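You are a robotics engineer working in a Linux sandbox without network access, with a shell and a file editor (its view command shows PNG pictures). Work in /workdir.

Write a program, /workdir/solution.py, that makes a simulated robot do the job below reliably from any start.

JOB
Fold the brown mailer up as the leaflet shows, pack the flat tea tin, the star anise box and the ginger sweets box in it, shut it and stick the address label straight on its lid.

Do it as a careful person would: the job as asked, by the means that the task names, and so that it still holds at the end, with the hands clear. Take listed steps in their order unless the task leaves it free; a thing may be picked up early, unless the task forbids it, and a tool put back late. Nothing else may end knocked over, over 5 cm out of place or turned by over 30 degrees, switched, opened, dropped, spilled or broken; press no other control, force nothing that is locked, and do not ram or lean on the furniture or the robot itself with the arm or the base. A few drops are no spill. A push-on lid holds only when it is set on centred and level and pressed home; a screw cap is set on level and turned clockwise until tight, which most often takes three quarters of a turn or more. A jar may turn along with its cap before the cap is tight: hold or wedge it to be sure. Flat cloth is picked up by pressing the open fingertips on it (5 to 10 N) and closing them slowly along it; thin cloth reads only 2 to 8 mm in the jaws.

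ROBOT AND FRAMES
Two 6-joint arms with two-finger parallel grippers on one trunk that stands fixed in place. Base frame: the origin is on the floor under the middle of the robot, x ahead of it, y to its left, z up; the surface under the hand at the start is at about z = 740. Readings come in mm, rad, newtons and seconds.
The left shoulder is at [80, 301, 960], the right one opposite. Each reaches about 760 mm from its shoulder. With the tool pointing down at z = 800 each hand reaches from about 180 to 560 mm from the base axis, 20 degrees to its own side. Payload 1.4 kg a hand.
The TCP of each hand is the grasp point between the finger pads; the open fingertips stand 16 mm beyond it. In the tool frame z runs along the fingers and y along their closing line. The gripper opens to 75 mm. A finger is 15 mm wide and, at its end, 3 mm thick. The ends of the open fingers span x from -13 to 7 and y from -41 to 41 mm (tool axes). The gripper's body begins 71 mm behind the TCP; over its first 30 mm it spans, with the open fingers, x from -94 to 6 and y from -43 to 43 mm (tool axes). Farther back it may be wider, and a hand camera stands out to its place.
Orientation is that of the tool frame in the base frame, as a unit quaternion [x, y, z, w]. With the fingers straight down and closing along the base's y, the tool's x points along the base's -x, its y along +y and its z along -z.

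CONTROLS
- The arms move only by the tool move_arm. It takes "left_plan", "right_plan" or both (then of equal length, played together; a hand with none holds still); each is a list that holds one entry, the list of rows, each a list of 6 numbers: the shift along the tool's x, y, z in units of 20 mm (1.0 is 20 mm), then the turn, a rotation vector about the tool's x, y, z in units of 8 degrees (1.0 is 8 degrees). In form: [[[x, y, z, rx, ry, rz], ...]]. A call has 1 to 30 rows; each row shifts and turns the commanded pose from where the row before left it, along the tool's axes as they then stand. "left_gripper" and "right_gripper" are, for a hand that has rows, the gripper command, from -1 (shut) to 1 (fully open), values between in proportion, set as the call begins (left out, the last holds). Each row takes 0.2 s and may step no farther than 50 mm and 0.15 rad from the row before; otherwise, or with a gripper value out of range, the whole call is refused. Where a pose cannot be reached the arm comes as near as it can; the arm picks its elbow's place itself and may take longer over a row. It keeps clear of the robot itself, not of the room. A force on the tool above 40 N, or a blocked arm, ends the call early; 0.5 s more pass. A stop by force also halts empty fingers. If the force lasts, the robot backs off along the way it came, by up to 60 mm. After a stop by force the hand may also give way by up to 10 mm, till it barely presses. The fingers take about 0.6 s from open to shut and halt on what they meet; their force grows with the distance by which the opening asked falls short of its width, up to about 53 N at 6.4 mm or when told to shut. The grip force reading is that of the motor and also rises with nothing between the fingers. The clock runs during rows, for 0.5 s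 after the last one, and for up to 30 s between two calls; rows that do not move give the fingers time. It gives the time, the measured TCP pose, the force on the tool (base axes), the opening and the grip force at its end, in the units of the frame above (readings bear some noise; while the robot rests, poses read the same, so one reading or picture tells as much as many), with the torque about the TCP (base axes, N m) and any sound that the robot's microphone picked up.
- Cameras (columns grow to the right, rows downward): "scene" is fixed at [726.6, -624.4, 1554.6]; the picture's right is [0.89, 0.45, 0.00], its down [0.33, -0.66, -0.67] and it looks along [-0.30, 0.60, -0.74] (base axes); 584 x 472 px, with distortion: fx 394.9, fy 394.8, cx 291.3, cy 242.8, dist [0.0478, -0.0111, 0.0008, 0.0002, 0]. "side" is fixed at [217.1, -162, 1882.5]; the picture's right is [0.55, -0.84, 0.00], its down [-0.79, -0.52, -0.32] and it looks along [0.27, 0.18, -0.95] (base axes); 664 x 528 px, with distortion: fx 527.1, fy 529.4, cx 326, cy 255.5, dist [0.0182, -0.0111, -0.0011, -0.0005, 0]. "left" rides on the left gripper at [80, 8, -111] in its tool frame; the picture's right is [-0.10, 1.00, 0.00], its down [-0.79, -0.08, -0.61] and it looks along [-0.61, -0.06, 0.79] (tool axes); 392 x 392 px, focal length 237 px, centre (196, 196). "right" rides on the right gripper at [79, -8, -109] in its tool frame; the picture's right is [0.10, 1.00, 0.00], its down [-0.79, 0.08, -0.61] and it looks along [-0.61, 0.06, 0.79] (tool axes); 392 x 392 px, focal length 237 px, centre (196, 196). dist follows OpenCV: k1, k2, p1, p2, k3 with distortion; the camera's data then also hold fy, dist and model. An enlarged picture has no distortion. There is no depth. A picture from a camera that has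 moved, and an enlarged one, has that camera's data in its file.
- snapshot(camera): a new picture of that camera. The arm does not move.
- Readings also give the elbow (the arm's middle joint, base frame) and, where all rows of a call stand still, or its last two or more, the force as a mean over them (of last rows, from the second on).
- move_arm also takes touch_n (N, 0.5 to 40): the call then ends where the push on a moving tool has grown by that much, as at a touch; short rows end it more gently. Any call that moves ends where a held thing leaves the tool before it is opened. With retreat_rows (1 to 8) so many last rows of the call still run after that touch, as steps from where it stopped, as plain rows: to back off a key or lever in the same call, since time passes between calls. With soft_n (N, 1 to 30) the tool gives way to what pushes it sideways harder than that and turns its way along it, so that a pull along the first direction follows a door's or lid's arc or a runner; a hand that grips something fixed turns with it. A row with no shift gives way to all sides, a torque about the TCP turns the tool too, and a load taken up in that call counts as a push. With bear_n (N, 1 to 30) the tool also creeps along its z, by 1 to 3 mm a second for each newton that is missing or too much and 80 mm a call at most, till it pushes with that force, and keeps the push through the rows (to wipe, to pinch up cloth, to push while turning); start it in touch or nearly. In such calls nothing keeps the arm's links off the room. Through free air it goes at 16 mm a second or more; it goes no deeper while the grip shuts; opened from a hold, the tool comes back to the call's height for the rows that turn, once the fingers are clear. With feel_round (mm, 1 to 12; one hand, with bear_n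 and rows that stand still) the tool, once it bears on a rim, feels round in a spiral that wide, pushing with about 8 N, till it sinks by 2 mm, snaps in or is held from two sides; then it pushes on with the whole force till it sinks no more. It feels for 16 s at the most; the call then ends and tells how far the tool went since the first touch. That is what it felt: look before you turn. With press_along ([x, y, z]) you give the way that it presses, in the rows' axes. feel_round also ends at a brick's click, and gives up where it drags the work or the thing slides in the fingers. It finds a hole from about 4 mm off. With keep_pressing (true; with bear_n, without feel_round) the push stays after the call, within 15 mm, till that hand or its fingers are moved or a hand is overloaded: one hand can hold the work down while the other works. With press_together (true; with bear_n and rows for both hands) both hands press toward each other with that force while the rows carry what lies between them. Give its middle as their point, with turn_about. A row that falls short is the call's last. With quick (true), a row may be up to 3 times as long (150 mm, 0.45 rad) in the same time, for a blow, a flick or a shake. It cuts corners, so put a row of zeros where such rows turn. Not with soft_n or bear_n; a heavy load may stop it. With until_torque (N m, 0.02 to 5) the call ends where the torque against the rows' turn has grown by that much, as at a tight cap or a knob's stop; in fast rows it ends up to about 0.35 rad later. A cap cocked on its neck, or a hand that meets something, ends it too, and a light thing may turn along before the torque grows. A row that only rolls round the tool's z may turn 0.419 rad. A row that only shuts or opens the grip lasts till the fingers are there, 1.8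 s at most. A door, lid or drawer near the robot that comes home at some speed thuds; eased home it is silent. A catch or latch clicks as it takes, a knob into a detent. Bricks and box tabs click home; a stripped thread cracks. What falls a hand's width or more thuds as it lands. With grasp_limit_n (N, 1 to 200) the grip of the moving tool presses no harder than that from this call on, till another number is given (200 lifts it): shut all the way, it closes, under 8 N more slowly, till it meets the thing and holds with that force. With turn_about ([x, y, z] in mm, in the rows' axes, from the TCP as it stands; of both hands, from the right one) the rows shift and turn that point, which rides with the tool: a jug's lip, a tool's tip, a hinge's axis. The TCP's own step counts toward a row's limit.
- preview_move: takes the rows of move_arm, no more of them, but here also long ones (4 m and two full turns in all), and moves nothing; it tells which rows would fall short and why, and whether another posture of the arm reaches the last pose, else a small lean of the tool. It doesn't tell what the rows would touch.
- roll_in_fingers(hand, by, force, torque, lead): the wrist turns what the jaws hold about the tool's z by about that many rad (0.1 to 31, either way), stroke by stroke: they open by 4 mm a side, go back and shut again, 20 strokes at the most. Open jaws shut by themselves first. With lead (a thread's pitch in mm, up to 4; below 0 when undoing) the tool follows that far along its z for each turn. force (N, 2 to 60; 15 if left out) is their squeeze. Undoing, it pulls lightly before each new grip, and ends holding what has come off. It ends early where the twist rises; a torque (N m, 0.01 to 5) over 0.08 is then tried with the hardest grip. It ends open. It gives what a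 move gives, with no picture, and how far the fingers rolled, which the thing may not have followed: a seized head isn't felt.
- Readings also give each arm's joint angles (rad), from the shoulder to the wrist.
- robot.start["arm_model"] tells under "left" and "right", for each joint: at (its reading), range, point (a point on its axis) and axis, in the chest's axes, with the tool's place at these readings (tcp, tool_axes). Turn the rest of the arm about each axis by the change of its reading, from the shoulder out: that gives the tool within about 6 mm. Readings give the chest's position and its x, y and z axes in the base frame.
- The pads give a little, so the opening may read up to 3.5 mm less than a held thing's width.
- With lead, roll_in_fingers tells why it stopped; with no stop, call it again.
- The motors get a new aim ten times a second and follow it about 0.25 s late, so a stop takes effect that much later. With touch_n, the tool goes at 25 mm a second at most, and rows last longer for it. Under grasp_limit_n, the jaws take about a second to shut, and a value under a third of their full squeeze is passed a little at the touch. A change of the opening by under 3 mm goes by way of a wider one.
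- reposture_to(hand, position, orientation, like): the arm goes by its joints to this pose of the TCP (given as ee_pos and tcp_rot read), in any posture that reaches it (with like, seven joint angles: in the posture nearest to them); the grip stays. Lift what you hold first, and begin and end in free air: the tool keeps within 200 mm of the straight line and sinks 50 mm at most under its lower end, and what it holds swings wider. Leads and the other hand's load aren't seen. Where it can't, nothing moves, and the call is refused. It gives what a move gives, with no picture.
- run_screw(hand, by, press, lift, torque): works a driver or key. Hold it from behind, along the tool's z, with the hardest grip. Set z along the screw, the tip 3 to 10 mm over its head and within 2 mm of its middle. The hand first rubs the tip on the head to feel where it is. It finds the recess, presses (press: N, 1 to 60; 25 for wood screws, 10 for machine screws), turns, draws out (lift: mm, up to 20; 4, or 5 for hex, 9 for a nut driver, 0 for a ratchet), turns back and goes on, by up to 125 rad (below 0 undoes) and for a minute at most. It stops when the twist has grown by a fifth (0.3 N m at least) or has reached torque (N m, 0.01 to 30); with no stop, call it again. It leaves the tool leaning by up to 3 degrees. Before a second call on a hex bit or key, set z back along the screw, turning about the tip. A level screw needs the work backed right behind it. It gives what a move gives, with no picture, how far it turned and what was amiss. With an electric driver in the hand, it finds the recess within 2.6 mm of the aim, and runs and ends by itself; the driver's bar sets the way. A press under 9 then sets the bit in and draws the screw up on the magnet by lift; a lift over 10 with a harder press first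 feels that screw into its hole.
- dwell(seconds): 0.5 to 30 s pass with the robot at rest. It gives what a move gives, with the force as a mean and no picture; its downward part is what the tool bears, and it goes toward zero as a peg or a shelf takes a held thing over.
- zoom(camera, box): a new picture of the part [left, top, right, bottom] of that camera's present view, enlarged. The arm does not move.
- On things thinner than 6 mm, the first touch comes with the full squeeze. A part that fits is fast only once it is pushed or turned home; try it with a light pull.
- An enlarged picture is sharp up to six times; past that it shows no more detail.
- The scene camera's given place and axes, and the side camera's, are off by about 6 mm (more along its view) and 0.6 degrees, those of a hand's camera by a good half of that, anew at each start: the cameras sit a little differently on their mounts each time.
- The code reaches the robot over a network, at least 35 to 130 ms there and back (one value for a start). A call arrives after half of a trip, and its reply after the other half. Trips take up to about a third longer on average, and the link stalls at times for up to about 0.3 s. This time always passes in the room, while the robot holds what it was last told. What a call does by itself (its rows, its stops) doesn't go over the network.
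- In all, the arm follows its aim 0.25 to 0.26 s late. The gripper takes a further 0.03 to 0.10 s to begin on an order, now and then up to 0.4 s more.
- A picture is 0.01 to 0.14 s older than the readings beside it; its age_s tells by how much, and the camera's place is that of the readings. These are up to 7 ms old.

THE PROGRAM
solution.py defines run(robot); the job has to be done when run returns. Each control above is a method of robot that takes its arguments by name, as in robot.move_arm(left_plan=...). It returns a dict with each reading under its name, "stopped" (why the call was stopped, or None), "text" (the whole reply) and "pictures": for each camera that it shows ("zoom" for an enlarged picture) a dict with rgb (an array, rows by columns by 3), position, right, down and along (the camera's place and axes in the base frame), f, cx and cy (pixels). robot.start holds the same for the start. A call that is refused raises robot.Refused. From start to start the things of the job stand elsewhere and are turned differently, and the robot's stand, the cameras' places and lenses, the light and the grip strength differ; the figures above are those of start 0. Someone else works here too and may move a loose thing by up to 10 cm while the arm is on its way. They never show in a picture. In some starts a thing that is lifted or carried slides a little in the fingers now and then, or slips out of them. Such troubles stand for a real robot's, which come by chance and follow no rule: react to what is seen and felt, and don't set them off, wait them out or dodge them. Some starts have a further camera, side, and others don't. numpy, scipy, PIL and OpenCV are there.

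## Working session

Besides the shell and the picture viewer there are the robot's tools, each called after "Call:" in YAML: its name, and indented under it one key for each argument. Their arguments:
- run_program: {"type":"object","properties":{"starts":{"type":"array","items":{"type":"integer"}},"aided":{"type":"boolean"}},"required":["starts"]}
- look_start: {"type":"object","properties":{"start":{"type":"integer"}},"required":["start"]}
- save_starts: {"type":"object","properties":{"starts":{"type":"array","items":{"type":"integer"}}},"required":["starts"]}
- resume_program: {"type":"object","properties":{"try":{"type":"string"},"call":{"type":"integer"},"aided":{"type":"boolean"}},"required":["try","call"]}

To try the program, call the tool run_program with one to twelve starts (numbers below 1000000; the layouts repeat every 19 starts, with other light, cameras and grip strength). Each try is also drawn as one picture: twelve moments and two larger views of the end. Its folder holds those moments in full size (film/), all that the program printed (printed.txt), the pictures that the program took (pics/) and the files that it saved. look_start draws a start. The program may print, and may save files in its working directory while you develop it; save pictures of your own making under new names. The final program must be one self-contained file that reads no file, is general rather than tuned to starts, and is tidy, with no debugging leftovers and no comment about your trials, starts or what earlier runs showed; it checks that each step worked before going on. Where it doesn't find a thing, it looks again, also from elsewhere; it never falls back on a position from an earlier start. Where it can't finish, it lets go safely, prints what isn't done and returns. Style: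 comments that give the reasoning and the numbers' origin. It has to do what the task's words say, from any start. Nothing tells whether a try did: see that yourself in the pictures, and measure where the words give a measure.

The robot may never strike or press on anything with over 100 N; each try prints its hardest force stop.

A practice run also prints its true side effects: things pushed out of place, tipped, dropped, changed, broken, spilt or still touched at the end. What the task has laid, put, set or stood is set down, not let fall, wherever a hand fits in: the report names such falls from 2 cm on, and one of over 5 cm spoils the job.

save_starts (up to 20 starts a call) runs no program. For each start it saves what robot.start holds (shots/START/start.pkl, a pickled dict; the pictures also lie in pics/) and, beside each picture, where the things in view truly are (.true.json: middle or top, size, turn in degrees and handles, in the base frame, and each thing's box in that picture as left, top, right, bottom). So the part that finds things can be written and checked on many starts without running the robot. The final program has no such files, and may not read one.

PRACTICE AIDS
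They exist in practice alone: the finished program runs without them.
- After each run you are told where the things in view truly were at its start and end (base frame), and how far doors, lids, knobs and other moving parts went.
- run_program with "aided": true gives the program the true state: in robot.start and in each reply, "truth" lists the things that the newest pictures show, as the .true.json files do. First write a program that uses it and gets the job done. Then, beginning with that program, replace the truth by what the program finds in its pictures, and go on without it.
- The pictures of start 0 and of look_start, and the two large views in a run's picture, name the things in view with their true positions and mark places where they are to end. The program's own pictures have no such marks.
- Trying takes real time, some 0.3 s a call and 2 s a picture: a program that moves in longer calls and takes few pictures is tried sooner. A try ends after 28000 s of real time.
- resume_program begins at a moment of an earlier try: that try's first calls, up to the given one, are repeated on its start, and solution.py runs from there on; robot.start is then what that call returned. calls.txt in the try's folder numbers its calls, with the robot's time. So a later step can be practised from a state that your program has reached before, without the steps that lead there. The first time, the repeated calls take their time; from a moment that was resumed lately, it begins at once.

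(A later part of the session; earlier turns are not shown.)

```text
truly, at the end (base frame, mm): brown mailer middle [282.0, 313.0, 838.0], turned -68.0 degrees; flat tea tin middle [279.0, 272.0, 842.0], turned -68.0 degrees; brown mailer inside top [285.0, 314.0, 841.0], turned -68.0 degrees; star anise box middle [253.0, 326.0, 840.0], turned -68.0 degrees; ginger sweets box middle [259.0, 300.0, 856.0], turned -68.0 degrees; address label middle [457.0, -408.0, 815.0], turned -60.0 degrees; brown mailer lid middle [319.0, 328.0, 983.0], turned to -19.0 degrees (shut 90.0, open 0.0); brown mailer tuck flap middle [294.0, 318.0, 1039.0], turned to 96.4 degrees (shut 90.0, open 0.0); brown mailer right lid wing middle [328.0, 240.0, 985.0], turned to 83.6 degrees (shut 90.0, open 0.0); brown mailer left lid wing middle [263.0, 399.0, 985.0], turned to 79.5 degrees (shut 90.0, open 0.0); brown mailer back wall middle [324.0, 330.0, 893.0], turned to 84.0 degrees (shut 90.0, open 0.0); brown mailer right wall top middle [293.0, 220.0, 903.0], turned to 82.8 degrees (shut 90.0, open 0.0); brown mailer left wall top middle [224.0, 387.0, 903.0], turned to 87.9 degrees (shut 90.0, open 0.0); brown mailer right back ear middle [335.0, 238.0, 884.0], turned to 89.5 degrees (shut 90.0, open 0.0); brown mailer left back ear middle [267.0, 404.0, 885.0], turned to 89.5 degrees (shut 90.0, open 0.0); brown mailer right inner wall middle [302.0, 228.0, 871.0], turned to 96.6 degrees (shut 90.0, open 0.0)
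truly, parts that move: brown mailer right front ear turns from 90 (shut) to 0 (open) degrees: -0 at the start, -17.2 to 151.2 on the way, 89.5 at the end; brown mailer right outer wall turns from 90 (shut) to 0 (open) degrees: -0 at the start, -0.2 to 90.4 on the way, 89.6 at the end; brown mailer front wall turns from 90 (shut) to 0 (open) degrees: 0 at the start, 0 to 144.1 on the way, 89.9 at the end; brown mailer right wall top turns from 90 (shut) to 0 (open) degrees: 0 at the start, 0 to 98.1 on the way, 82.8 at the end; brown mailer right inner wall turns from 90 (shut) to 0 (open) degrees: 0 at the start, 0 to 103.6 on the way, 96.6 at the end; brown mailer right back ear turns from 90 (shut) to 0 (open) degrees: 0 at the start, -25.7 to 145.1 on the way, 89.5 at the end; brown mailer back wall turns from 90 (shut) to 0 (open) degrees: -0 at the start, -0.4 to 147.1 on the way, 84 at the end; brown mailer left front ear turns from 90 (shut) to 0 (open) degrees: -0 at the start, -17.2 to 150.1 on the way, 89.5 at the end
tag 232302-7117
#573 look tuck: 494,140,-94 sh 4 ERR 238,160,-26 tilt21 lid=90/-19 flap=93
TROUBLE shut the mailer is lost from sight ['ensure', 'close_lid', 'tuck', 'look', 'look']
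#574 == end t=1392: box 282,313,838 y-68 tilt21 back=84 flap=96 front=90 LBear=90 LFear=90 Lliner=91 Lrim=88 Lwall=90 Lwing=80 lid=-19 RBear=90 RFear=90 Rliner=97 Rrim=83 Rwall=90 Rwing=84
 real 2026 cpu 294

start 84: the program ran to its end; ended at 1350 s after 536 calls; force stops 0; side effects: parcel lid is still touched; parcel flap is still touched; parcel left side is still touched; picture: runs/059_start84/film.png
truly, at the start (base frame, mm): brown mailer middle [456.0, -78.0, 741.0], turned -116.0 degrees; flat tea tin middle [448.0, 245.0, 748.0], turned -2.0 degrees; brown mailer inside top [459.0, -80.0, 743.0], turned -116.0 degrees; star anise box middle [548.0, 341.0, 748.0], turned 79.0 degrees; ginger sweets box middle [558.0, 229.0, 748.0], turned 142.0 degrees; address label middle [445.0, -363.0, 815.0], turned -108.0 degrees; label feeder middle [481.0, -375.0, 777.0], turned -108.0 degrees; brown mailer right inner wall middle [368.0, -262.0, 741.0], turned to 0.0 degrees (shut 90.0, open 0.0); brown mailer right wall top middle [384.0, -228.0, 741.0], turned to 0.0 degrees (shut 90.0, open 0.0); brown mailer right outer wall middle [401.0, -194.0, 741.0], turned to -0.0 degrees (shut 90.0, open 0.0); brown mailer right front ear middle [322.0, -144.0, 741.0], turned to -0.0 degrees (shut 90.0, open 0.0); brown mailer right back ear middle [489.0, -223.0, 741.0], turned to 0.0 degrees (shut 90.0, open 0.0); brown mailer right lid wing middle [577.0, -256.0, 741.0], turned to 0.0 degrees (shut 90.0, open 0.0)
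truly, at the end (base frame, mm): brown mailer middle [266.0, 297.0, 838.0], turned -61.0 degrees; flat tea tin middle [277.0, 250.0, 846.0], turned -69.0 degrees; brown mailer inside top [269.0, 299.0, 841.0], turned -61.0 degrees; star anise box middle [245.0, 305.0, 843.0], turned 121.0 degrees; ginger sweets box middle [272.0, 251.0, 862.0], turned 91.0 degrees; address label middle [445.0, -363.0, 815.0], turned -108.0 degrees; brown mailer lid middle [307.0, 325.0, 979.0], turned to -16.9 degrees (shut 90.0, open 0.0); brown mailer tuck flap middle [284.0, 314.0, 1038.0], turned to 91.3 degrees (shut 90.0, open 0.0); brown mailer left lid wing middle [243.0, 388.0, 979.0], turned to 80.7 degrees (shut 90.0, open 0.0); brown mailer right lid wing middle [327.0, 238.0, 984.0], turned to 83.0 degrees (shut 90.0, open 0.0); brown mailer back wall middle [309.0, 323.0, 888.0], turned to 85.5 degrees (shut 90.0, open 0.0); brown mailer left wall top middle [205.0, 368.0, 902.0], turned to 87.5 degrees (shut 90.0, open 0.0); brown mailer right wall top middle [293.0, 211.0, 907.0], turned to 82.7 degrees (shut 90.0, open 0.0); brown mailer left back ear middle [243.0, 389.0, 879.0], turned to 89.5 degrees (shut 90.0, open 0.0); brown mailer right back ear middle [331.0, 232.0, 884.0], turned to 89.5 degrees (shut 90.0, open 0.0); brown mailer left inner wall middle [215.0, 369.0, 870.0], turned to 91.9 degrees (shut 90.0, open 0.0)
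truly, parts that move: brown mailer right inner wall turns from 90 (shut) to 0 (open) degrees: 0 at the start, 0 to 99.7 on the way, 96.7 at the end; brown mailer right wall top turns from 90 (shut) to 0 (open) degrees: 0 at the start, 0 to 97.7 on the way, 82.7 at the end; brown mailer right outer wall turns from 90 (shut) to 0 (open) degrees: -0 at the start, -0.1 to 90.4 on the way, 89.6 at the end; brown mailer right front ear turns from 90 (shut) to 0 (open) degrees: -0 at the start, -12.2 to 146.9 on the way, 89.5 at the end; brown mailer right back ear turns from 90 (shut) to 0 (open) degrees: 0 at the start, -25 to 143.1 on the way, 89.5 at the end; brown mailer right lid wing turns from 90 (shut) to 0 (open) degrees: 0 at the start, 0 to 141 on the way, 83 at the end; brown mailer front wall turns from 90 (shut) to 0 (open) degrees: 0 at the start, 0 to 142.2 on the way, 89.5 at the end; brown mailer left front ear turns from 90 (shut) to 0 (open) degrees: -0 at the start, -12.2 to 147.1 on the way, 89.5 at the end
tag 232301-4424
#535 look tuck: 288,140,-90 sh 4 ERR 141,-47,-34 tilt16 lid=91/-17 flap=99/91
TROUBLE shut the mailer is lost from sight ['ensure', 'close_lid', 'tuck', 'look', 'look']
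#536 == end t=1349: box 266,297,838 y-61 tilt16 back=86 flap=91 front=90 LBear=90 LFear=90 Lliner=92 Lrim=88 Lwall=90 Lwing=81 lid=-17 RBear=90 RFear=90 Rliner=97 Rrim=83 Rwall=90 Rwing=83
 real 1899 cpu 259

start 88: the program ran to its end; ended at 1404 s after 582 calls; force stops 0; side effects: none; picture: runs/059_start88/film.png
truly, at the start (base frame, mm): brown mailer middle [344.0, 91.0, 741.0], turned -97.0 degrees; flat tea tin middle [301.0, 560.0, 748.0], turned -135.0 degrees; brown mailer inside top [348.0, 91.0, 743.0], turned -97.0 degrees; star anise box middle [436.0, 432.0, 748.0], turned 154.0 degrees; ginger sweets box middle [563.0, 283.0, 748.0], turned 60.0 degrees; address label middle [409.0, -267.0, 815.0], turned -65.0 degrees; brown mailer right front ear middle [239.0, -13.0, 741.0], turned to -0.0 degrees (shut 90.0, open 0.0); brown mailer right outer wall middle [329.0, -36.0, 741.0], turned to -0.0 degrees (shut 90.0, open 0.0); brown mailer right wall top middle [325.0, -73.0, 741.0], turned to 0.0 degrees (shut 90.0, open 0.0); brown mailer right inner wall middle [320.0, -110.0, 741.0], turned to 0.0 degrees (shut 90.0, open 0.0); brown mailer front wall middle [252.0, 102.0, 741.0], turned to 0.0 degrees (shut 90.0, open 0.0); brown mailer right back ear middle [422.0, -35.0, 741.0], turned to 0.0 degrees (shut 90.0, open 0.0); brown mailer back wall middle [437.0, 80.0, 741.0], turned to -0.0 degrees (shut 90.0, open 0.0); brown mailer left inner wall middle [368.0, 293.0, 741.0], turned to 0.0 degrees (shut 90.0, open 0.0); brown mailer left wall top middle [364.0, 256.0, 741.0], turned to 0.0 degrees (shut 90.0, open 0.0); brown mailer left front ear middle [266.0, 218.0, 741.0], turned to -0.0 degrees (shut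 90.0, open 0.0)
truly, at the end (base frame, mm): brown mailer middle [409.0, 103.0, 741.0], turned -72.0 degrees; flat tea tin middle [420.0, 71.0, 751.0], turned 108.0 degrees; brown mailer inside top [413.0, 104.0, 743.0], turned -72.0 degrees; star anise box middle [402.0, 132.0, 751.0], turned 108.0 degrees; ginger sweets box middle [411.0, 105.0, 768.0], turned 107.0 degrees; address label middle [421.0, 82.0, 810.0], turned -71.0 degrees; brown mailer left wall top middle [381.0, 189.0, 811.0], turned to 81.0 degrees (shut 90.0, open 0.0); brown mailer left front ear middle [350.0, 178.0, 775.0], turned to 89.5 degrees (shut 90.0, open 0.0); brown mailer left lid wing middle [385.0, 182.0, 783.0], turned to 89.2 degrees (shut 90.0, open 0.0); brown mailer left outer wall middle [380.0, 192.0, 776.0], turned to 89.7 degrees (shut 90.0, open 0.0); brown mailer left inner wall middle [383.0, 185.0, 778.0], turned to 98.3 degrees (shut 90.0, open 0.0); brown mailer right wall top middle [437.0, 17.0, 811.0], turned to 81.6 degrees (shut 90.0, open 0.0); brown mailer left back ear middle [412.0, 198.0, 774.0], turned to 89.5 degrees (shut 90.0, open 0.0); brown mailer right front ear middle [405.0, 7.0, 775.0], turned to 89.5 degrees (shut 90.0, open 0.0); brown mailer lid middle [409.0, 103.0, 808.0], turned to 91.1 degrees (shut 90.0, open 0.0); brown mailer right lid wing middle [435.0, 25.0, 783.0], turned to 89.2 degrees (shut 90.0, open 0.0)
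truly, parts that move: brown mailer right front ear turns from 90 (shut) to 0 (open) degrees: -0 at the start, -14.7 to 149.5 on the way, 89.5 at the end; brown mailer right outer wall turns from 90 (shut) to 0 (open) degrees: -0 at the start, -0 to 90.4 on the way, 89.7 at the end; brown mailer right wall top turns from 90 (shut) to 0 (open) degrees: 0 at the start, -0.3 to 94.4 on the way, 81.6 at the end; brown mailer right inner wall turns from 90 (shut) to 0 (open) degrees: 0 at the start, 0 to 105.2 on the way, 97.7 at the end; brown mailer front wall turns from 90 (shut) to 0 (open) degrees: 0 at the start, 0 to 143.4 on the way, 89.1 at the end; brown mailer right back ear turns from 90 (shut) to 0 (open) degrees: 0 at the start, -19.1 to 137.9 on the way, 89.5 at the end; brown mailer back wall turns from 90 (shut) to 0 (open) degrees: -0 at the start, -0.4 to 144.7 on the way, 91.1 at the end; brown mailer left inner wall turns from 90 (shut) to 0 (open) degrees: 0 at the start, 0 to 102.7 on the way, 98.3 at the end
tag 232301-4444
    label at [3.2 5.3 0.4] [100.]
#581 == stick_label t=1403: box 409,103,741 y-72
#582 == end t=1404: box 409,103,741 y-72 back=91 flap=88 front=89 LBear=90 LFear=90 Lliner=98 Lrim=81 Lwall=90 Lwing=89 lid=91 RBear=90 RFear=90 Rliner=98 Rrim=82 Rwall=90 Rwing=89
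 real 1936 cpu 247

start 90: the program ran to its end; ended at 1330 s after 540 calls; force stops 1, the hardest at 42 N; side effects: parcel is still touched; parcel lid is still touched; parcel flap is still touched; picture: runs/059_start90/film.png
truly, at the start (base frame, mm): brown mailer middle [430.0, -9.0, 741.0], turned -54.0 degrees; flat tea tin middle [415.0, 314.0, 748.0], turned 75.0 degrees; brown mailer inside top [434.0, -6.0, 743.0], turned -54.0 degrees; star anise box middle [641.0, 397.0, 748.0], turned 110.0 degrees; ginger sweets box middle [612.0, 283.0, 748.0], turned -71.0 degrees; address label middle [379.0, -316.0, 815.0], turned -55.0 degrees; brown mailer front wall middle [355.0, -63.0, 741.0], turned to 0.0 degrees (shut 90.0, open 0.0); brown mailer left front ear middle [288.0, 32.0, 741.0], turned to -0.0 degrees (shut 90.0, open 0.0); brown mailer right front ear middle [424.0, -157.0, 741.0], turned to -0.0 degrees (shut 90.0, open 0.0); brown mailer left outer wall middle [355.0, 95.0, 741.0], turned to -0.0 degrees (shut 90.0, open 0.0); brown mailer right outer wall middle [505.0, -112.0, 741.0], turned to -0.0 degrees (shut 90.0, open 0.0); brown mailer left wall top middle [333.0, 126.0, 741.0], turned to -0.0 degrees (shut 90.0, open 0.0); label feeder middle [410.0, -294.0, 777.0], turned -55.0 degrees; brown mailer back wall middle [506.0, 46.0, 741.0], turned to -0.0 degrees (shut 90.0, open 0.0); brown mailer right wall top middle [528.0, -143.0, 741.0], turned to 0.0 degrees (shut 90.0, open 0.0); brown mailer left inner wall middle [311.0, 156.0, 741.0], turned to -0.0 degrees (shut 90.0, open 0.0)
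truly, at the end (base frame, mm): brown mailer middle [253.0, 285.0, 848.0], turned -62.0 degrees; flat tea tin middle [272.0, 259.0, 857.0], turned 117.0 degrees; brown mailer inside top [257.0, 287.0, 849.0], turned -62.0 degrees; ginger sweets box middle [261.0, 288.0, 873.0], turned -64.0 degrees; address label middle [379.0, -316.0, 815.0], turned -55.0 degrees; brown mailer tuck flap middle [301.0, 306.0, 1021.0], turned to 99.5 degrees (shut 90.0, open 0.0); brown mailer lid middle [321.0, 318.0, 965.0], turned to 1.0 degrees (shut 90.0, open 0.0); brown mailer left lid wing middle [258.0, 384.0, 970.0], turned to 77.0 degrees (shut 90.0, open 0.0); brown mailer right lid wing middle [338.0, 231.0, 967.0], turned to 84.2 degrees (shut 90.0, open 0.0); brown mailer left wall top middle [220.0, 368.0, 918.0], turned to 94.2 degrees (shut 90.0, open 0.0); brown mailer back wall middle [309.0, 314.0, 874.0], turned to 89.3 degrees (shut 90.0, open 0.0); brown mailer right wall top middle [304.0, 208.0, 915.0], turned to 80.0 degrees (shut 90.0, open 0.0); brown mailer left back ear middle [244.0, 381.0, 879.0], turned to 89.5 degrees (shut 90.0, open 0.0); brown mailer left inner wall middle [217.0, 363.0, 884.0], turned to 85.2 degrees (shut 90.0, open 0.0); brown mailer left outer wall middle [214.0, 369.0, 884.0], turned to 89.6 degrees (shut 90.0, open 0.0); brown mailer front wall middle [205.0, 259.0, 890.0], turned to 89.6 degrees (shut 90.0, open 0.0)
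truly, parts that move: brown mailer front wall turns from 90 (shut) to 0 (open) degrees: 0 at the start, 0 to 141.7 on the way, 89.6 at the end; brown mailer left front ear turns from 90 (shut) to 0 (open) degrees: -0 at the start, -11 to 148.3 on the way, 89.5 at the end; brown mailer right front ear turns from 90 (shut) to 0 (open) degrees: -0 at the start, -11 to 150.4 on the way, 89.5 at the end; brown mailer left outer wall turns from 90 (shut) to 0 (open) degrees: -0 at the start, -0 to 90.4 on the way, 89.6 at the end; brown mailer right outer wall turns from 90 (shut) to 0 (open) degrees: -0 at the start, -0.1 to 90.4 on the way, 89.7 at the end; brown mailer left wall top turns from 90 (shut) to 0 (open) degrees: -0 at the start, -0.1 to 95.8 on the way, 94.2 at the end; brown mailer back wall turns from 90 (shut) to 0 (open) degrees: -0 at the start, -0.4 to 144.6 on the way, 89.3 at the end; brown mailer right wall top turns from 90 (shut) to 0 (open) degrees: 0 at the start, 0 to 92.2 on the way, 80 at the end
tag 232302-1247
#539 look tuck: 209,-2,-89 sh 11 ERR 222,-188,-28 tilt8 lid=110/1 flap=90/100 Lrim=83/94 Lliner=97/85
TROUBLE shut the mailer is lost from sight ['ensure', 'close_lid', 'tuck', 'look', 'look']
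#540 == end t=1330: box 253,285,848 y-62 tilt8 back=89 flap=100 front=90 LBear=90 LFear=90 Lliner=85 Lrim=94 Lwall=90 Lwing=77 lid=1 RBear=90 RFear=90 Rliner=99 Rrim=80 Rwall=90 Rwing=84
 real 1963 cpu 275

start 94: the program ran to its end; ended at 1758 s after 745 calls; force stops 0; side effects: none; picture: runs/059_start94/film.png
truly, at the start (base frame, mm): brown mailer middle [496.0, 230.0, 741.0], turned 164.0 degrees; flat tea tin middle [309.0, 488.0, 748.0], turned -35.0 degrees; brown mailer inside top [495.0, 226.0, 743.0], turned 164.0 degrees; star anise box middle [415.0, 584.0, 748.0], turned 31.0 degrees; ginger sweets box middle [548.0, 422.0, 748.0], turned -14.0 degrees; address label middle [504.0, -234.0, 815.0], turned -108.0 degrees; brown mailer right lid wing middle [340.0, 82.0, 741.0], turned to 0.0 degrees (shut 90.0, open 0.0); brown mailer right back ear middle [358.0, 174.0, 741.0], turned to 0.0 degrees (shut 90.0, open 0.0); brown mailer tuck flap middle [419.0, -33.0, 741.0], turned to -0.0 degrees (shut 90.0, open 0.0); brown mailer right inner wall middle [301.0, 287.0, 741.0], turned to 0.0 degrees (shut 90.0, open 0.0); brown mailer lid middle [444.0, 52.0, 741.0], turned to -0.0 degrees (shut 90.0, open 0.0); brown mailer right wall top middle [337.0, 276.0, 741.0], turned to 0.0 degrees (shut 90.0, open 0.0); brown mailer right front ear middle [410.0, 351.0, 741.0], turned to -0.0 degrees (shut 90.0, open 0.0); brown mailer right outer wall middle [373.0, 266.0, 741.0], turned to -0.0 degrees (shut 90.0, open 0.0); brown mailer back wall middle [470.0, 140.0, 741.0], turned to -0.0 degrees (shut 90.0, open 0.0); brown mailer left lid wing middle [547.0, 21.0, 741.0], turned to 0.0 degrees (shut 90.0, open 0.0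)
truly, at the end (base frame, mm): brown mailer middle [378.0, 106.0, 741.0], turned -82.0 degrees; flat tea tin middle [378.0, 76.0, 751.0], turned -80.0 degrees; brown mailer inside top [382.0, 107.0, 743.0], turned -82.0 degrees; star anise box middle [370.0, 140.0, 751.0], turned -81.0 degrees; ginger sweets box middle [375.0, 111.0, 768.0], turned -79.0 degrees; address label middle [386.0, 83.0, 811.0], turned -81.0 degrees; brown mailer left wall top middle [365.0, 196.0, 811.0], turned to 88.4 degrees (shut 90.0, open 0.0); brown mailer right wall top middle [391.0, 17.0, 811.0], turned to 82.1 degrees (shut 90.0, open 0.0); brown mailer left front ear middle [329.0, 190.0, 777.0], turned to 89.5 degrees (shut 90.0, open 0.0); brown mailer left lid wing middle [367.0, 188.0, 784.0], turned to 89.1 degrees (shut 90.0, open 0.0); brown mailer left outer wall middle [365.0, 199.0, 776.0], turned to 89.6 degrees (shut 90.0, open 0.0); brown mailer right front ear middle [355.0, 12.0, 777.0], turned to 89.5 degrees (shut 90.0, open 0.0); brown mailer left inner wall middle [366.0, 192.0, 777.0], turned to 91.0 degrees (shut 90.0, open 0.0); brown mailer right lid wing middle [390.0, 25.0, 784.0], turned to 89.1 degrees (shut 90.0, open 0.0); brown mailer left back ear middle [397.0, 200.0, 774.0], turned to 89.5 degrees (shut 90.0, open 0.0); brown mailer right outer wall middle [391.0, 14.0, 776.0], turned to 89.6 degrees (shut 90.0, open 0.0)
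truly, parts that move: brown mailer right lid wing turns from 90 (shut) to 0 (open) degrees: 0 at the start, 0 to 142.5 on the way, 89.1 at the end; brown mailer right back ear turns from 90 (shut) to 0 (open) degrees: 0 at the start, -21.4 to 140.2 on the way, 89.5 at the end; brown mailer tuck flap turns from 90 (shut) to 0 (open) degrees: -0 at the start, -0.9 to 142 on the way, 89.5 at the end; brown mailer right inner wall turns from 90 (shut) to 0 (open) degrees: 0 at the start, 0 to 109.5 on the way, 97.3 at the end; brown mailer lid turns from 90 (shut) to 0 (open) degrees: -0 at the start, -18.2 to 91.2 on the way, 89.9 at the end; brown mailer right wall top turns from 90 (shut) to 0 (open) degrees: 0 at the start, -0.2 to 97.9 on the way, 82.1 at the end; brown mailer right front ear turns from 90 (shut) to 0 (open) degrees: -0 at the start, -14.3 to 150.9 on the way, 89.5 at the end; brown mailer right outer wall turns from 90 (shut) to 0 (open) degrees: -0 at the start, -0.3 to 90.4 on the way, 89.6 at the end
tag 232302-3635
    label at [5.1 5.7 0.5] [100.]
#744 == stick_label t=1757: box 378,106,741 y-82 flap=90 lid=90
#745 == end t=1758: box 378,106,741 y-82 back=91 flap=90 front=84 LBear=90 LFear=90 Lliner=91 Lrim=88 Lwall=90 Lwing=89 lid=90 RBear=90 RFear=90 Rliner=97 Rrim=82 Rwall=90 Rwing=89
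 real 2332 cpu 289

start 86: the program ran to its end; ended at 1348 s after 536 calls; force stops 0; side effects: parcel lid is still touched; parcel flap is still touched; parcel left side is still touched; picture: runs/059_start86/film.png
truly, at the start (base frame, mm): brown mailer middle [408.0, 74.0, 741.0], turned -109.0 degrees; flat tea tin middle [386.0, 384.0, 748.0], turned -34.0 degrees; brown mailer inside top [412.0, 73.0, 743.0], turned -109.0 degrees; star anise box middle [574.0, 406.0, 748.0], turned 133.0 degrees; ginger sweets box middle [701.0, 406.0, 748.0], turned -62.0 degrees; address label middle [501.0, -246.0, 815.0], turned -93.0 degrees; brown mailer left front ear middle [358.0, 214.0, 741.0], turned to -0.0 degrees (shut 90.0, open 0.0); brown mailer left inner wall middle [473.0, 266.0, 741.0], turned to 0.0 degrees (shut 90.0, open 0.0); brown mailer left wall top middle [461.0, 231.0, 741.0], turned to 0.0 degrees (shut 90.0, open 0.0); brown mailer left outer wall middle [449.0, 195.0, 741.0], turned to -0.0 degrees (shut 90.0, open 0.0); brown mailer front wall middle [319.0, 104.0, 741.0], turned to 0.0 degrees (shut 90.0, open 0.0); label feeder middle [539.0, -248.0, 777.0], turned -93.0 degrees; brown mailer right inner wall middle [343.0, -119.0, 741.0], turned to 0.0 degrees (shut 90.0, open 0.0); brown mailer left back ear middle [532.0, 154.0, 741.0], turned to 0.0 degrees (shut 90.0, open 0.0); brown mailer right wall top middle [355.0, -83.0, 741.0], turned to 0.0 degrees (shut 90.0, open 0.0); brown mailer back wall middle [497.0, 44.0, 741.0], turned to -0.0 degrees (shut 90.0, open 0.0)
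truly, at the end (base frame, mm): brown mailer middle [263.0, 288.0, 839.0], turned -60.0 degrees; flat tea tin middle [284.0, 234.0, 850.0], turned -61.0 degrees; brown mailer inside top [266.0, 290.0, 841.0], turned -60.0 degrees; star anise box middle [253.0, 302.0, 848.0], turned 122.0 degrees; ginger sweets box middle [267.0, 261.0, 866.0], turned -64.0 degrees; address label middle [501.0, -246.0, 815.0], turned -93.0 degrees; brown mailer tuck flap middle [279.0, 305.0, 1027.0], turned to 97.9 degrees (shut 90.0, open 0.0); brown mailer lid middle [306.0, 318.0, 973.0], turned to -8.0 degrees (shut 90.0, open 0.0); brown mailer left lid wing middle [239.0, 382.0, 971.0], turned to 74.0 degrees (shut 90.0, open 0.0); brown mailer right lid wing middle [326.0, 233.0, 977.0], turned to 86.8 degrees (shut 90.0, open 0.0); brown mailer back wall middle [309.0, 317.0, 881.0], turned to 89.0 degrees (shut 90.0, open 0.0); brown mailer left wall top middle [208.0, 363.0, 904.0], turned to 94.3 degrees (shut 90.0, open 0.0); brown mailer right wall top middle [300.0, 207.0, 912.0], turned to 80.0 degrees (shut 90.0, open 0.0); brown mailer left back ear middle [241.0, 381.0, 874.0], turned to 89.5 degrees (shut 90.0, open 0.0); brown mailer left inner wall middle [215.0, 361.0, 870.0], turned to 85.1 degrees (shut 90.0, open 0.0); brown mailer left outer wall middle [211.0, 367.0, 870.0], turned to 89.6 degrees (shut 90.0, open 0.0)
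truly, parts that move: brown mailer left front ear turns from 90 (shut) to 0 (open) degrees: -0 at the start, -11.9 to 148.1 on the way, 89.5 at the end; brown mailer left inner wall turns from 90 (shut) to 0 (open) degrees: 0 at the start, -0.1 to 109.8 on the way, 85.1 at the end; brown mailer left wall top turns from 90 (shut) to 0 (open) degrees: 0 at the start, 0 to 99.3 on the way, 94.3 at the end; brown mailer left outer wall turns from 90 (shut) to 0 (open) degrees: -0 at the start, -0 to 90.4 on the way, 89.6 at the end; brown mailer front wall turns from 90 (shut) to 0 (open) degrees: 0 at the start, 0 to 142.1 on the way, 90 at the end; brown mailer right inner wall turns from 90 (shut) to 0 (open) degrees: 0 at the start, 0 to 110.7 on the way, 99.3 at the end; brown mailer left back ear turns from 90 (shut) to 0 (open) degrees: 0 at the start, -24.8 to 146.7 on the way, 89.5 at the end; brown mailer right wall top turns from 90 (shut) to 0 (open) degrees: 0 at the start, 0 to 89.8 on the way, 80 at the end
tag 232302-3493
#535 look tuck: 504,112,-31 sh 4 ERR 277,127,29 tilt8 lid=93/-8 flap=90/98 Lrim=83/94 Lliner=97/85
TROUBLE shut the mailer is lost from sight ['ensure', 'close_lid', 'tuck', 'look', 'look']
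#536 == end t=1348: box 263,288,839 y-60 tilt8 back=89 flap=98 front=90 LBear=90 LFear=90 Lliner=85 Lrim=94 Lwall=90 Lwing=74 lid=-8 RBear=90 RFear=90 Rliner=99 Rrim=80 Rwall=90 Rwing=87
 real 1928 cpu 278

start 87: the program ran to its end; ended at 1417 s after 552 calls; force stops 0; side effects: parcel lid is still touched; parcel flap is still touched; picture: runs/059_start87/film.png
truly, at the start (base frame, mm): brown mailer middle [459.0, 90.0, 742.0], turned -118.0 degrees; flat tea tin middle [569.0, 395.0, 748.0], turned 111.0 degrees; brown mailer inside top [462.0, 88.0, 743.0], turned -118.0 degrees; star anise box middle [414.0, 466.0, 748.0], turned 112.0 degrees; ginger sweets box middle [760.0, 323.0, 748.0], turned -29.0 degrees; address label middle [452.0, -264.0, 815.0], turned -110.0 degrees; brown mailer left front ear middle [433.0, 236.0, 742.0], turned to 0.0 degrees (shut 90.0, open 0.0); brown mailer front wall middle [377.0, 135.0, 742.0], turned to 0.0 degrees (shut 90.0, open 0.0); label feeder middle [488.0, -277.0, 777.0], turned -110.0 degrees; brown mailer left outer wall middle [520.0, 203.0, 742.0], turned to -0.0 degrees (shut 90.0, open 0.0); brown mailer right front ear middle [322.0, 32.0, 741.0], turned to 0.0 degrees (shut 90.0, open 0.0); brown mailer left wall top middle [538.0, 236.0, 742.0], turned to 0.0 degrees (shut 90.0, open 0.0); brown mailer left inner wall middle [555.0, 269.0, 741.0], turned to 0.0 degrees (shut 90.0, open 0.0); brown mailer right inner wall middle [362.0, -88.0, 742.0], turned to 0.0 degrees (shut 90.0, open 0.0); brown mailer right outer wall middle [398.0, -22.0, 742.0], turned to 0.0 degrees (shut 90.0, open 0.0); brown mailer left back ear middle [595.0, 149.0, 742.0], turned to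 0.0 degrees (shut 90.0, open 0.0)
truly, at the end (base frame, mm): brown mailer middle [285.0, 306.0, 817.0], turned -67.0 degrees; flat tea tin middle [280.0, 271.0, 822.0], turned 113.0 degrees; brown mailer inside top [287.0, 308.0, 820.0], turned -67.0 degrees; star anise box middle [254.0, 322.0, 818.0], turned 113.0 degrees; ginger sweets box middle [261.0, 291.0, 835.0], turned -67.0 degrees; address label middle [452.0, -264.0, 815.0], turned -110.0 degrees; brown mailer tuck flap middle [296.0, 317.0, 1024.0], turned to 84.1 degrees (shut 90.0, open 0.0); brown mailer lid middle [322.0, 327.0, 962.0], turned to -18.3 degrees (shut 90.0, open 0.0); brown mailer right lid wing middle [332.0, 239.0, 966.0], turned to 84.3 degrees (shut 90.0, open 0.0); brown mailer left lid wing middle [264.0, 395.0, 962.0], turned to 82.2 degrees (shut 90.0, open 0.0); brown mailer back wall middle [327.0, 326.0, 872.0], turned to 83.8 degrees (shut 90.0, open 0.0); brown mailer right wall top middle [297.0, 215.0, 885.0], turned to 82.0 degrees (shut 90.0, open 0.0); brown mailer left wall top middle [226.0, 381.0, 880.0], turned to 86.9 degrees (shut 90.0, open 0.0); brown mailer right back ear middle [339.0, 233.0, 866.0], turned to 89.5 degrees (shut 90.0, open 0.0); brown mailer left back ear middle [268.0, 399.0, 861.0], turned to 89.5 degrees (shut 90.0, open 0.0); brown mailer right inner wall middle [307.0, 223.0, 853.0], turned to 97.4 degrees (shut 90.0, open 0.0)
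truly, parts that move: brown mailer left front ear turns from 90 (shut) to 0 (open) degrees: 0 at the start, -12.2 to 151.4 on the way, 89.5 at the end; brown mailer front wall turns from 90 (shut) to 0 (open) degrees: 0 at the start, -0.1 to 142.2 on the way, 83.7 at the end; brown mailer left outer wall turns from 90 (shut) to 0 (open) degrees: -0 at the start, -0 to 90.4 on the way, 89.6 at the end; brown mailer right front ear turns from 90 (shut) to 0 (open) degrees: 0 at the start, -12.2 to 148.9 on the way, 89.5 at the end; brown mailer left wall top turns from 90 (shut) to 0 (open) degrees: 0 at the start, 0 to 98.5 on the way, 86.9 at the end; brown mailer left inner wall turns from 90 (shut) to 0 (open) degrees: 0 at the start, -0.1 to 110.6 on the way, 92.4 at the end; brown mailer right inner wall turns from 90 (shut) to 0 (open) degrees: 0 at the start, 0 to 109.8 on the way, 97.4 at the end; brown mailer right outer wall turns from 90 (shut) to 0 (open) degrees: 0 at the start, -0.1 to 90.4 on the way, 89.6 at the end
tag 232301-9905
#551 look tuck: 240,58,-91 sh 11 ERR 211,-112,-24 tilt21 back=91/84 lid=88/-18 flap=51/84
TROUBLE shut the mailer is lost from sight ['ensure', 'close_lid', 'tuck', 'look', 'look']
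#552 == end t=1417: box 285,306,817 y-67 tilt21 back=84 flap=84 front=84 LBear=90 LFear=90 Lliner=92 Lrim=87 Lwall=90 Lwing=82 lid=-18 RBear=90 RFear=90 Rliner=97 Rrim=82 Rwall=90 Rwing=84
 real 2057 cpu 301

start 93: the program ran to its end; ended at 1409 s after 607 calls; force stops 0; side effects: none; picture: runs/059_start93/film.png
truly, at the start (base frame, mm): brown mailer middle [348.0, 15.0, 741.0], turned -107.0 degrees; flat tea tin middle [253.0, 345.0, 748.0], turned 9.0 degrees; brown mailer inside top [352.0, 14.0, 743.0], turned -107.0 degrees; star anise box middle [552.0, 203.0, 748.0], turned 147.0 degrees; ginger sweets box middle [369.0, 388.0, 748.0], turned 150.0 degrees; address label middle [456.0, -252.0, 815.0], turned -115.0 degrees; brown mailer right front ear middle [226.0, -70.0, 741.0], turned to -0.0 degrees (shut 90.0, open 0.0); brown mailer right outer wall middle [311.0, -108.0, 741.0], turned to -0.0 degrees (shut 90.0, open 0.0); brown mailer front wall middle [259.0, 42.0, 741.0], turned to 0.0 degrees (shut 90.0, open 0.0); brown mailer right wall top middle [300.0, -144.0, 741.0], turned to 0.0 degrees (shut 90.0, open 0.0); brown mailer right inner wall middle [289.0, -179.0, 741.0], turned to 0.0 degrees (shut 90.0, open 0.0); brown mailer right back ear middle [402.0, -123.0, 741.0], turned to 0.0 degrees (shut 90.0, open 0.0); brown mailer left front ear middle [294.0, 153.0, 741.0], turned to -0.0 degrees (shut 90.0, open 0.0); brown mailer left inner wall middle [407.0, 209.0, 741.0], turned to 0.0 degrees (shut 90.0, open 0.0); brown mailer left wall top middle [396.0, 173.0, 741.0], turned to 0.0 degrees (shut 90.0, open 0.0); brown mailer back wall middle [438.0, -12.0, 741.0], turned to -0.0 degrees (shut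 90.0, open 0.0)
truly, at the end (base frame, mm): brown mailer middle [383.0, 98.0, 741.0], turned -72.0 degrees; star anise box middle [373.0, 130.0, 751.0], turned 108.0 degrees; ginger sweets box middle [384.0, 103.0, 768.0], turned 109.0 degrees; address label middle [394.0, 77.0, 810.0], turned -70.0 degrees; brown mailer left wall top middle [355.0, 183.0, 811.0], turned to 81.1 degrees (shut 90.0, open 0.0); brown mailer right wall top middle [412.0, 12.0, 811.0], turned to 80.9 degrees (shut 90.0, open 0.0); brown mailer left lid wing middle [358.0, 176.0, 782.0], turned to 89.2 degrees (shut 90.0, open 0.0); brown mailer left outer wall middle [354.0, 186.0, 776.0], turned to 89.7 degrees (shut 90.0, open 0.0); brown mailer left inner wall middle [356.0, 180.0, 778.0], turned to 98.3 degrees (shut 90.0, open 0.0); brown mailer right front ear middle [380.0, 2.0, 775.0], turned to 89.5 degrees (shut 90.0, open 0.0); brown mailer left back ear middle [385.0, 193.0, 774.0], turned to 89.5 degrees (shut 90.0, open 0.0); brown mailer right lid wing middle [410.0, 20.0, 782.0], turned to 89.2 degrees (shut 90.0, open 0.0); brown mailer right inner wall middle [411.0, 16.0, 778.0], turned to 98.4 degrees (shut 90.0, open 0.0); brown mailer right outer wall middle [413.0, 9.0, 776.0], turned to 89.7 degrees (shut 90.0, open 0.0); brown mailer front wall middle [327.0, 79.0, 776.0], turned to 89.2 degrees (shut 90.0, open 0.0); brown mailer lid middle [384.0, 98.0, 808.0], turned to 91.2 degrees (shut 90.0, open 0.0)
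truly, parts that move: brown mailer right front ear turns from 90 (shut) to 0 (open) degrees: -0 at the start, -16.6 to 151.7 on the way, 89.5 at the end; brown mailer right outer wall turns from 90 (shut) to 0 (open) degrees: -0 at the start, -0.2 to 90.4 on the way, 89.7 at the end; brown mailer front wall turns from 90 (shut) to 0 (open) degrees: 0 at the start, 0 to 143.9 on the way, 89.2 at the end; brown mailer right wall top turns from 90 (shut) to 0 (open) degrees: 0 at the start, 0 to 97.3 on the way, 80.9 at the end; brown mailer right inner wall turns from 90 (shut) to 0 (open) degrees: 0 at the start, 0 to 109.3 on the way, 98.4 at the end; brown mailer right back ear turns from 90 (shut) to 0 (open) degrees: 0 at the start, -24.7 to 144.2 on the way, 89.5 at the end; brown mailer left front ear turns from 90 (shut) to 0 (open) degrees: -0 at the start, -16.6 to 148.4 on the way, 89.5 at the end; brown mailer left inner wall turns from 90 (shut) to 0 (open) degrees: 0 at the start, -0.1 to 109.6 on the way, 98.3 at the end
tag 232302-6864
    label at [3.2 1.9 0.8] [94.3]
#606 == stick_label t=1408: box 383,98,741 y-72
#607 == end t=1410: box 383,98,741 y-72 back=91 flap=88 front=89 LBear=90 LFear=90 Lliner=98 Lrim=81 Lwall=90 Lwing=89 lid=91 RBear=90 RFear=90 Rliner=98 Rrim=81 Rwall=90 Rwing=89
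 real 1898 cpu 241

start 83: the program ran to its end; ended at 1414 s after 551 calls; force stops 1, the hardest at 40 N; side effects: parcel lid is still touched; parcel flap is still touched; picture: runs/059_start83/film.png
truly, at the start (base frame, mm): brown mailer middle [458.0, 29.0, 741.0], turned -120.0 degrees; flat tea tin middle [430.0, 321.0, 748.0], turned -175.0 degrees; brown mailer inside top [461.0, 27.0, 743.0], turned -120.0 degrees; star anise box middle [531.0, 455.0, 748.0], turned 111.0 degrees; ginger sweets box middle [657.0, 446.0, 748.0], turned -27.0 degrees; address label middle [507.0, -356.0, 815.0], turned -69.0 degrees; label feeder middle [542.0, -343.0, 777.0], turned -69.0 degrees; brown mailer right inner wall middle [356.0, -146.0, 741.0], turned to 0.0 degrees (shut 90.0, open 0.0); brown mailer right wall top middle [375.0, -114.0, 741.0], turned to 0.0 degrees (shut 90.0, open 0.0); brown mailer right outer wall middle [394.0, -81.0, 741.0], turned to -0.0 degrees (shut 90.0, open 0.0); brown mailer right back ear middle [479.0, -118.0, 741.0], turned to 0.0 degrees (shut 90.0, open 0.0); brown mailer right lid wing middle [564.0, -157.0, 741.0], turned to 0.0 degrees (shut 90.0, open 0.0); brown mailer right front ear middle [320.0, -25.0, 741.0], turned to -0.0 degrees (shut 90.0, open 0.0)
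truly, at the end (base frame, mm): brown mailer middle [279.0, 264.0, 864.0], turned -70.0 degrees; flat tea tin middle [293.0, 258.0, 878.0], turned 108.0 degrees; brown mailer inside top [283.0, 266.0, 867.0], turned -70.0 degrees; star anise box middle [278.0, 317.0, 873.0], turned 110.0 degrees; ginger sweets box middle [278.0, 299.0, 890.0], turned -70.0 degrees; address label middle [507.0, -356.0, 815.0], turned -69.0 degrees; brown mailer lid middle [328.0, 296.0, 1001.0], turned to -8.3 degrees (shut 90.0, open 0.0); brown mailer tuck flap middle [303.0, 291.0, 1050.0], turned to 108.7 degrees (shut 90.0, open 0.0); brown mailer left lid wing middle [275.0, 368.0, 995.0], turned to 80.2 degrees (shut 90.0, open 0.0); brown mailer back wall middle [330.0, 287.0, 909.0], turned to 83.9 degrees (shut 90.0, open 0.0); brown mailer right lid wing middle [334.0, 208.0, 1010.0], turned to 83.5 degrees (shut 90.0, open 0.0); brown mailer left wall top middle [235.0, 350.0, 924.0], turned to 87.9 degrees (shut 90.0, open 0.0); brown mailer left back ear middle [275.0, 362.0, 898.0], turned to 89.7 degrees (shut 90.0, open 0.0); brown mailer left inner wall middle [243.0, 346.0, 891.0], turned to 91.5 degrees (shut 90.0, open 0.0); brown mailer left outer wall middle [240.0, 353.0, 890.0], turned to 89.6 degrees (shut 90.0, open 0.0); brown mailer right wall top middle [296.0, 182.0, 941.0], turned to 81.1 degrees (shut 90.0, open 0.0)
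truly, parts that move: brown mailer right inner wall turns from 90 (shut) to 0 (open) degrees: 0 at the start, 0 to 110.2 on the way, 98.5 at the end; brown mailer right wall top turns from 90 (shut) to 0 (open) degrees: 0 at the start, 0 to 98.3 on the way, 81.1 at the end; brown mailer right outer wall turns from 90 (shut) to 0 (open) degrees: -0 at the start, -0.4 to 90.4 on the way, 89.6 at the end; brown mailer right back ear turns from 90 (shut) to 0 (open) degrees: 0 at the start, -27.7 to 142.7 on the way, 89.5 at the end; brown mailer right lid wing turns from 90 (shut) to 0 (open) degrees: 0 at the start, -0.7 to 141.4 on the way, 83.5 at the end; brown mailer right front ear turns from 90 (shut) to 0 (open) degrees: -0 at the start, -12.2 to 150.7 on the way, 89.5 at the end; brown mailer front wall turns from 90 (shut) to 0 (open) degrees: 0 at the start, 0 to 142.2 on the way, 89.2 at the end; brown mailer back wall turns from 90 (shut) to 0 (open) degrees: -0 at the start, -0.4 to 147.7 on the way, 83.9 at the end
tag 232302-5131
#550 look tuck: 303,120,-57 sh 5 ERR 153,-13,13 tilt12 lid=91/-8 flap=93/108
TROUBLE shut the mailer is lost from sight ['ensure', 'close_lid', 'tuck', 'look', 'look']
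#551 == end t=1414: box 279,264,864 y-70 tilt12 back=84 flap=109 front=89 LBear=90 LFear=90 Lliner=92 Lrim=88 Lwall=90 Lwing=80 lid=-8 RBear=90 RFear=90 Rliner=98 Rrim=81 Rwall=90 Rwing=84
 real 2019 cpu 284

start 76: the program ran to its end; ended at 539 s after 281 calls; force stops 0; side effects: none; picture: runs/059_start76/film.png
truly, at the start (base frame, mm): brown mailer middle [465.0, 142.0, 741.0], turned 118.0 degrees; flat tea tin middle [429.0, 566.0, 748.0], turned 43.0 degrees; brown mailer inside top [461.0, 140.0, 743.0], turned 118.0 degrees; star anise box middle [354.0, 437.0, 748.0], turned 95.0 degrees; ginger sweets box middle [568.0, 418.0, 748.0], turned -177.0 degrees; address label middle [527.0, -213.0, 815.0], turned -126.0 degrees; brown mailer lid middle [300.0, 56.0, 741.0], turned to -0.0 degrees (shut 90.0, open 0.0); brown mailer tuck flap middle [222.0, 15.0, 741.0], turned to -0.0 degrees (shut 90.0, open 0.0); brown mailer left lid wing middle [350.0, -40.0, 741.0], turned to 0.0 degrees (shut 90.0, open 0.0); brown mailer back wall middle [382.0, 99.0, 741.0], turned to -0.0 degrees (shut 90.0, open 0.0); brown mailer right lid wing middle [250.0, 151.0, 741.0], turned to 0.0 degrees (shut 90.0, open 0.0); brown mailer left back ear middle [437.0, -4.0, 741.0], turned to 0.0 degrees (shut 90.0, open 0.0); brown mailer right back ear middle [329.0, 202.0, 741.0], turned to 0.0 degrees (shut 90.0, open 0.0); brown mailer left outer wall middle [524.0, 29.0, 741.0], turned to -0.0 degrees (shut 90.0, open 0.0); brown mailer left wall top middle [542.0, -5.0, 741.0], turned to 0.0 degrees (shut 90.0, open 0.0); brown mailer right outer wall middle [405.0, 255.0, 741.0], turned to -0.0 degrees (shut 90.0, open 0.0)
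truly, at the end (base frame, mm): brown mailer middle [416.0, 132.0, 742.0], turned -89.0 degrees; flat tea tin middle [429.0, 566.0, 748.0], turned 43.0 degrees; brown mailer inside top [420.0, 133.0, 743.0], turned -89.0 degrees; star anise box middle [323.0, 482.0, 748.0], turned 125.0 degrees; ginger sweets box middle [582.0, 478.0, 748.0], turned 109.0 degrees; address label middle [527.0, -213.0, 815.0], turned -126.0 degrees; brown mailer left front ear middle [322.0, 248.0, 742.0], turned to 0.0 degrees (shut 90.0, open 0.0); brown mailer right front ear middle [325.0, 15.0, 742.0], turned to 0.0 degrees (shut 90.0, open 0.0); brown mailer left outer wall middle [414.0, 260.0, 741.0], turned to -0.0 degrees (shut 90.0, open 0.0); brown mailer left wall top middle [414.0, 298.0, 742.0], turned to 0.2 degrees (shut 90.0, open 0.0); brown mailer left inner wall middle [414.0, 336.0, 742.0], turned to -0.0 degrees (shut 90.0, open 0.0); brown mailer right inner wall middle [417.0, -71.0, 742.0], turned to 0.1 degrees (shut 90.0, open 0.0); brown mailer front wall middle [322.0, 132.0, 742.0], turned to 0.1 degrees (shut 90.0, open 0.0); brown mailer right wall top middle [417.0, -33.0, 742.0], turned to 0.4 degrees (shut 90.0, open 0.0); brown mailer right outer wall middle [417.0, 4.0, 741.0], turned to -0.0 degrees (shut 90.0, open 0.0); brown mailer left back ear middle [507.0, 250.0, 742.0], turned to 0.2 degrees (shut 90.0, open 0.0)
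truly, parts that move: brown mailer lid turns from 90 (shut) to 0 (open) degrees: -0 at the start, -0.1 to 0.1 on the way, -0 at the end; brown mailer tuck flap turns from 90 (shut) to 0 (open) degrees: -0 at the start, -0 to 0.3 on the way, 0.2 at the end; brown mailer left lid wing turns from 90 (shut) to 0 (open) degrees: 0 at the start, 0 to 0.2 on the way, 0.2 at the end; brown mailer back wall turns from 90 (shut) to 0 (open) degrees: -0 at the start, -0 to 0.1 on the way, 0 at the end; brown mailer right lid wing turns from 90 (shut) to 0 (open) degrees: 0 at the start, 0 to 0.3 on the way, 0.2 at the end; brown mailer left back ear turns from 90 (shut) to 0 (open) degrees: 0 at the start, 0 to 0.3 on the way, 0.2 at the end; brown mailer right back ear turns from 90 (shut) to 0 (open) degrees: 0 at the start, 0 to 0.3 on the way, 0.2 at the end; brown mailer left outer wall turns from 90 (shut) to 0 (open) degrees: -0 at the start, -0 to 0.1 on the way, -0 at the end
tag 232301-3651
#280 look drag: 414,132,-90 sh 92
TROUBLE lay_out the blank did not slide to the work place []
#281 == end t=539: box 416,132,742 y-89
 real 494 cpu 51
```

```bash
cd /workdir; for s in 78 94; do echo "=== $s"; awk '/== pack_goods/{f=1} /== shut/{f=0} f' runs/059_start$s/log.txt | cut -c1-170 | tail -n +9 | head -34; done; grep -h '== fold_left' -B3 runs/059_start78/log.txt | cut -c1-150
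```

```text
=== 78
#486 swept: box 397,109,741 y-74 Lwing=136 lid=-3 |l tip -50,30,136 err -0,-2,-1 F -1,-3,-2
#492 look crease: 401,109,-74 sh 61 Lwing=78
#495 pinch: box 398,109,741 y-74 Lwing=80 |l tip -49,63,225 err 1,-0,0 F 0,0,3 op 2.1
#496 swept: box 402,108,742 y-74 back=83 flap=96 lid=-16 |l tip -48,78,187 err 5,-2,-0 F -4,-4,5 op 2.1
#504 look bend_p: 407,111,-73 sh 51 ERR 1,5,0 front=96/89 lid=-3 flap=57
#507 swept: box 399,110,741 y-74 flap=87 lid=1 |l tip -1,60,190 err 2,-1,1 F 4,7,4 op 61.6
#509 swept: flap=124 |l tip -3,62,159 err 0,-5,3 F -0,1,4 op 61.6
#511 swept: flap=135 lid=4 |l tip -0,44,146 err 3,5,1 F 0,3,2 op 40.9
#517 look wedged: 394,107,-73 sh 67 front=91 lid=5 flap=134
#519 swept: box 379,104,741 y-72 back=91 flap=141 Lwing=82 lid=20 |l tip 0,-0,125 err 7,14,8 F -0,4,3 op 42.3
#521 swept: box 373,100,741 y-72 Lliner=91 Lrim=88 Lwing=88 lid=50 Rwing=88 |l tip 4,-21,89 err 8,9,15 F 1,2,4 op 42.3
#523 swept: box 368,97,742 y-72 flap=131 Lwing=87 lid=30 Rwing=87 |l tip 5,-16,98 err 11,26,20 F -4,-3,13 op 50.0
#525 swept: box 369,98,751 y-72 tilt9 flap=97 lid=33 |l tip 5,-12,99 err 11,41,21 F -1,1,16 op 68.2
  #530 stopped in row 6 (left hand): the held thing left the tool; the commanded pose is now the measured one
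#535 look tuck: 379,122,-66 sh 3 ERR 162,5,-17 tilt3 lid=92/-2 flap=96
#535 look tuck: 293,193,-127 sh 4 ERR 51,-12,-78 tilt3 lid=90/-2 flap=45/99
#539 look tuck: 492,144,-92 sh 5 ERR 171,136,-55 tilt25 lid=87/-20 flap=99
#543 look tuck: 489,145,-91 sh 4 ERR 231,145,-25 tilt18 lid=84/-19 flap=102
TROUBLE shut the mailer is lost from sight ['ensure', 'close_lid', 'tuck', 'look', 'look']
#544 == end t=1359: box 282,308,841 y-66 tilt18 back=87 flap=99 front=89 LBear=90 LFear=90 Lliner=92 Lrim=88 Lwall=90 Lwing=80 lid=-19 RBear=90 RFear=90 Rliner=98 Rrim=81
=== 94
#644 swept: box 401,106,742 y-75 Lwing=136 lid=-4 |l tip -50,31,138 err -0,-0,1 F -3,4,-3
#651 look crease: 401,106,-75 sh 67 Rwall=85/90 Rliner=93/97 Lwing=79
#654 pinch: Lwing=80 |l tip -51,64,227 err -1,1,2 F -0,1,2 op 2.1
#655 swept: box 405,106,742 y-76 back=83 flap=97 lid=-18 |l tip -49,79,187 err 4,-1,-0 F -4,-1,3 op 2.1
#663 look bend_p: 408,108,-75 sh 51 ERR 0,6,0 front=94/90 lid=-6 flap=58 Rwall=84/90
#666 swept: box 403,107,741 y-75 flap=84 lid=1 |l tip -2,66,191 err 2,3,3 F 1,5,3 op 61.6
#668 swept: flap=123 lid=-4 |l tip -2,66,161 err 2,-3,6 F 1,1,4 op 61.6
#670 swept: flap=134 lid=5 |l tip -1,42,149 err 3,7,5 F -4,-6,1 op 39.2
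#676 look wedged: 402,106,-75 sh 70 lid=8 flap=130 RFear=85 Rliner=103
#678 swept: box 394,102,741 y-75 back=91 flap=139 Lwing=82 lid=20 |l tip 2,3,128 err 9,18,13 F 1,5,4 op 42.0
  #680 stopped in row 3 (left hand): the held thing left the tool; the commanded pose is now the measured one
#681 swept: box 381,95,741 y-76 flap=141 Lliner=91 Lrim=88 Lwing=88 lid=47 Rwing=88 |l tip 5,-22,93 err 10,8,21 F 1,-0,7 op 42.3
#683 swept: box 387,97,741 y-81 flap=136 lid=37 |l tip 7,-18,100 err 14,25,23 F -2,5,6 op 49.3
#685 swept: box 391,99,741 y-85 flap=120 lid=41 |l tip 8,-23,95 err 15,30,19 F -2,-0,9 op 68.2
  #687 stopped in row 1 (left hand): the held thing left the tool; the commanded pose is now the measured one
#696 look tuck: 382,101,-81 sh 63 front=87 lid=79 flap=104/97 Lwing=81/89
#697 resync: box 382,101,741 y-82 front=84 lid=78 |l tip 5,-32,111 err -3,-6,-3 F -5,-4,0
#700 swept: flap=88 lid=91 |l tip 1,-30,66 err -4,-1,9 F 3,2,19
#707 look press_: 382,101,-81 sh 62 lid=90 flap=90 Lwing=73/89
#338 squeezed: box 403,106,742 y-80 Lliner=100 Lrim=80 |l tip -91,-3,31 err -1,3,1 F 3,4,-1 op 8.8
  #339 stopped in row 12 (left hand): the force on the tool passed its limit at 42 N
#340 wiped: |l tip -92,-3,28 err 0,-0,-0 F -1,-5,19 op 8.8
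#342 == fold_left t=885: Lliner=98
```

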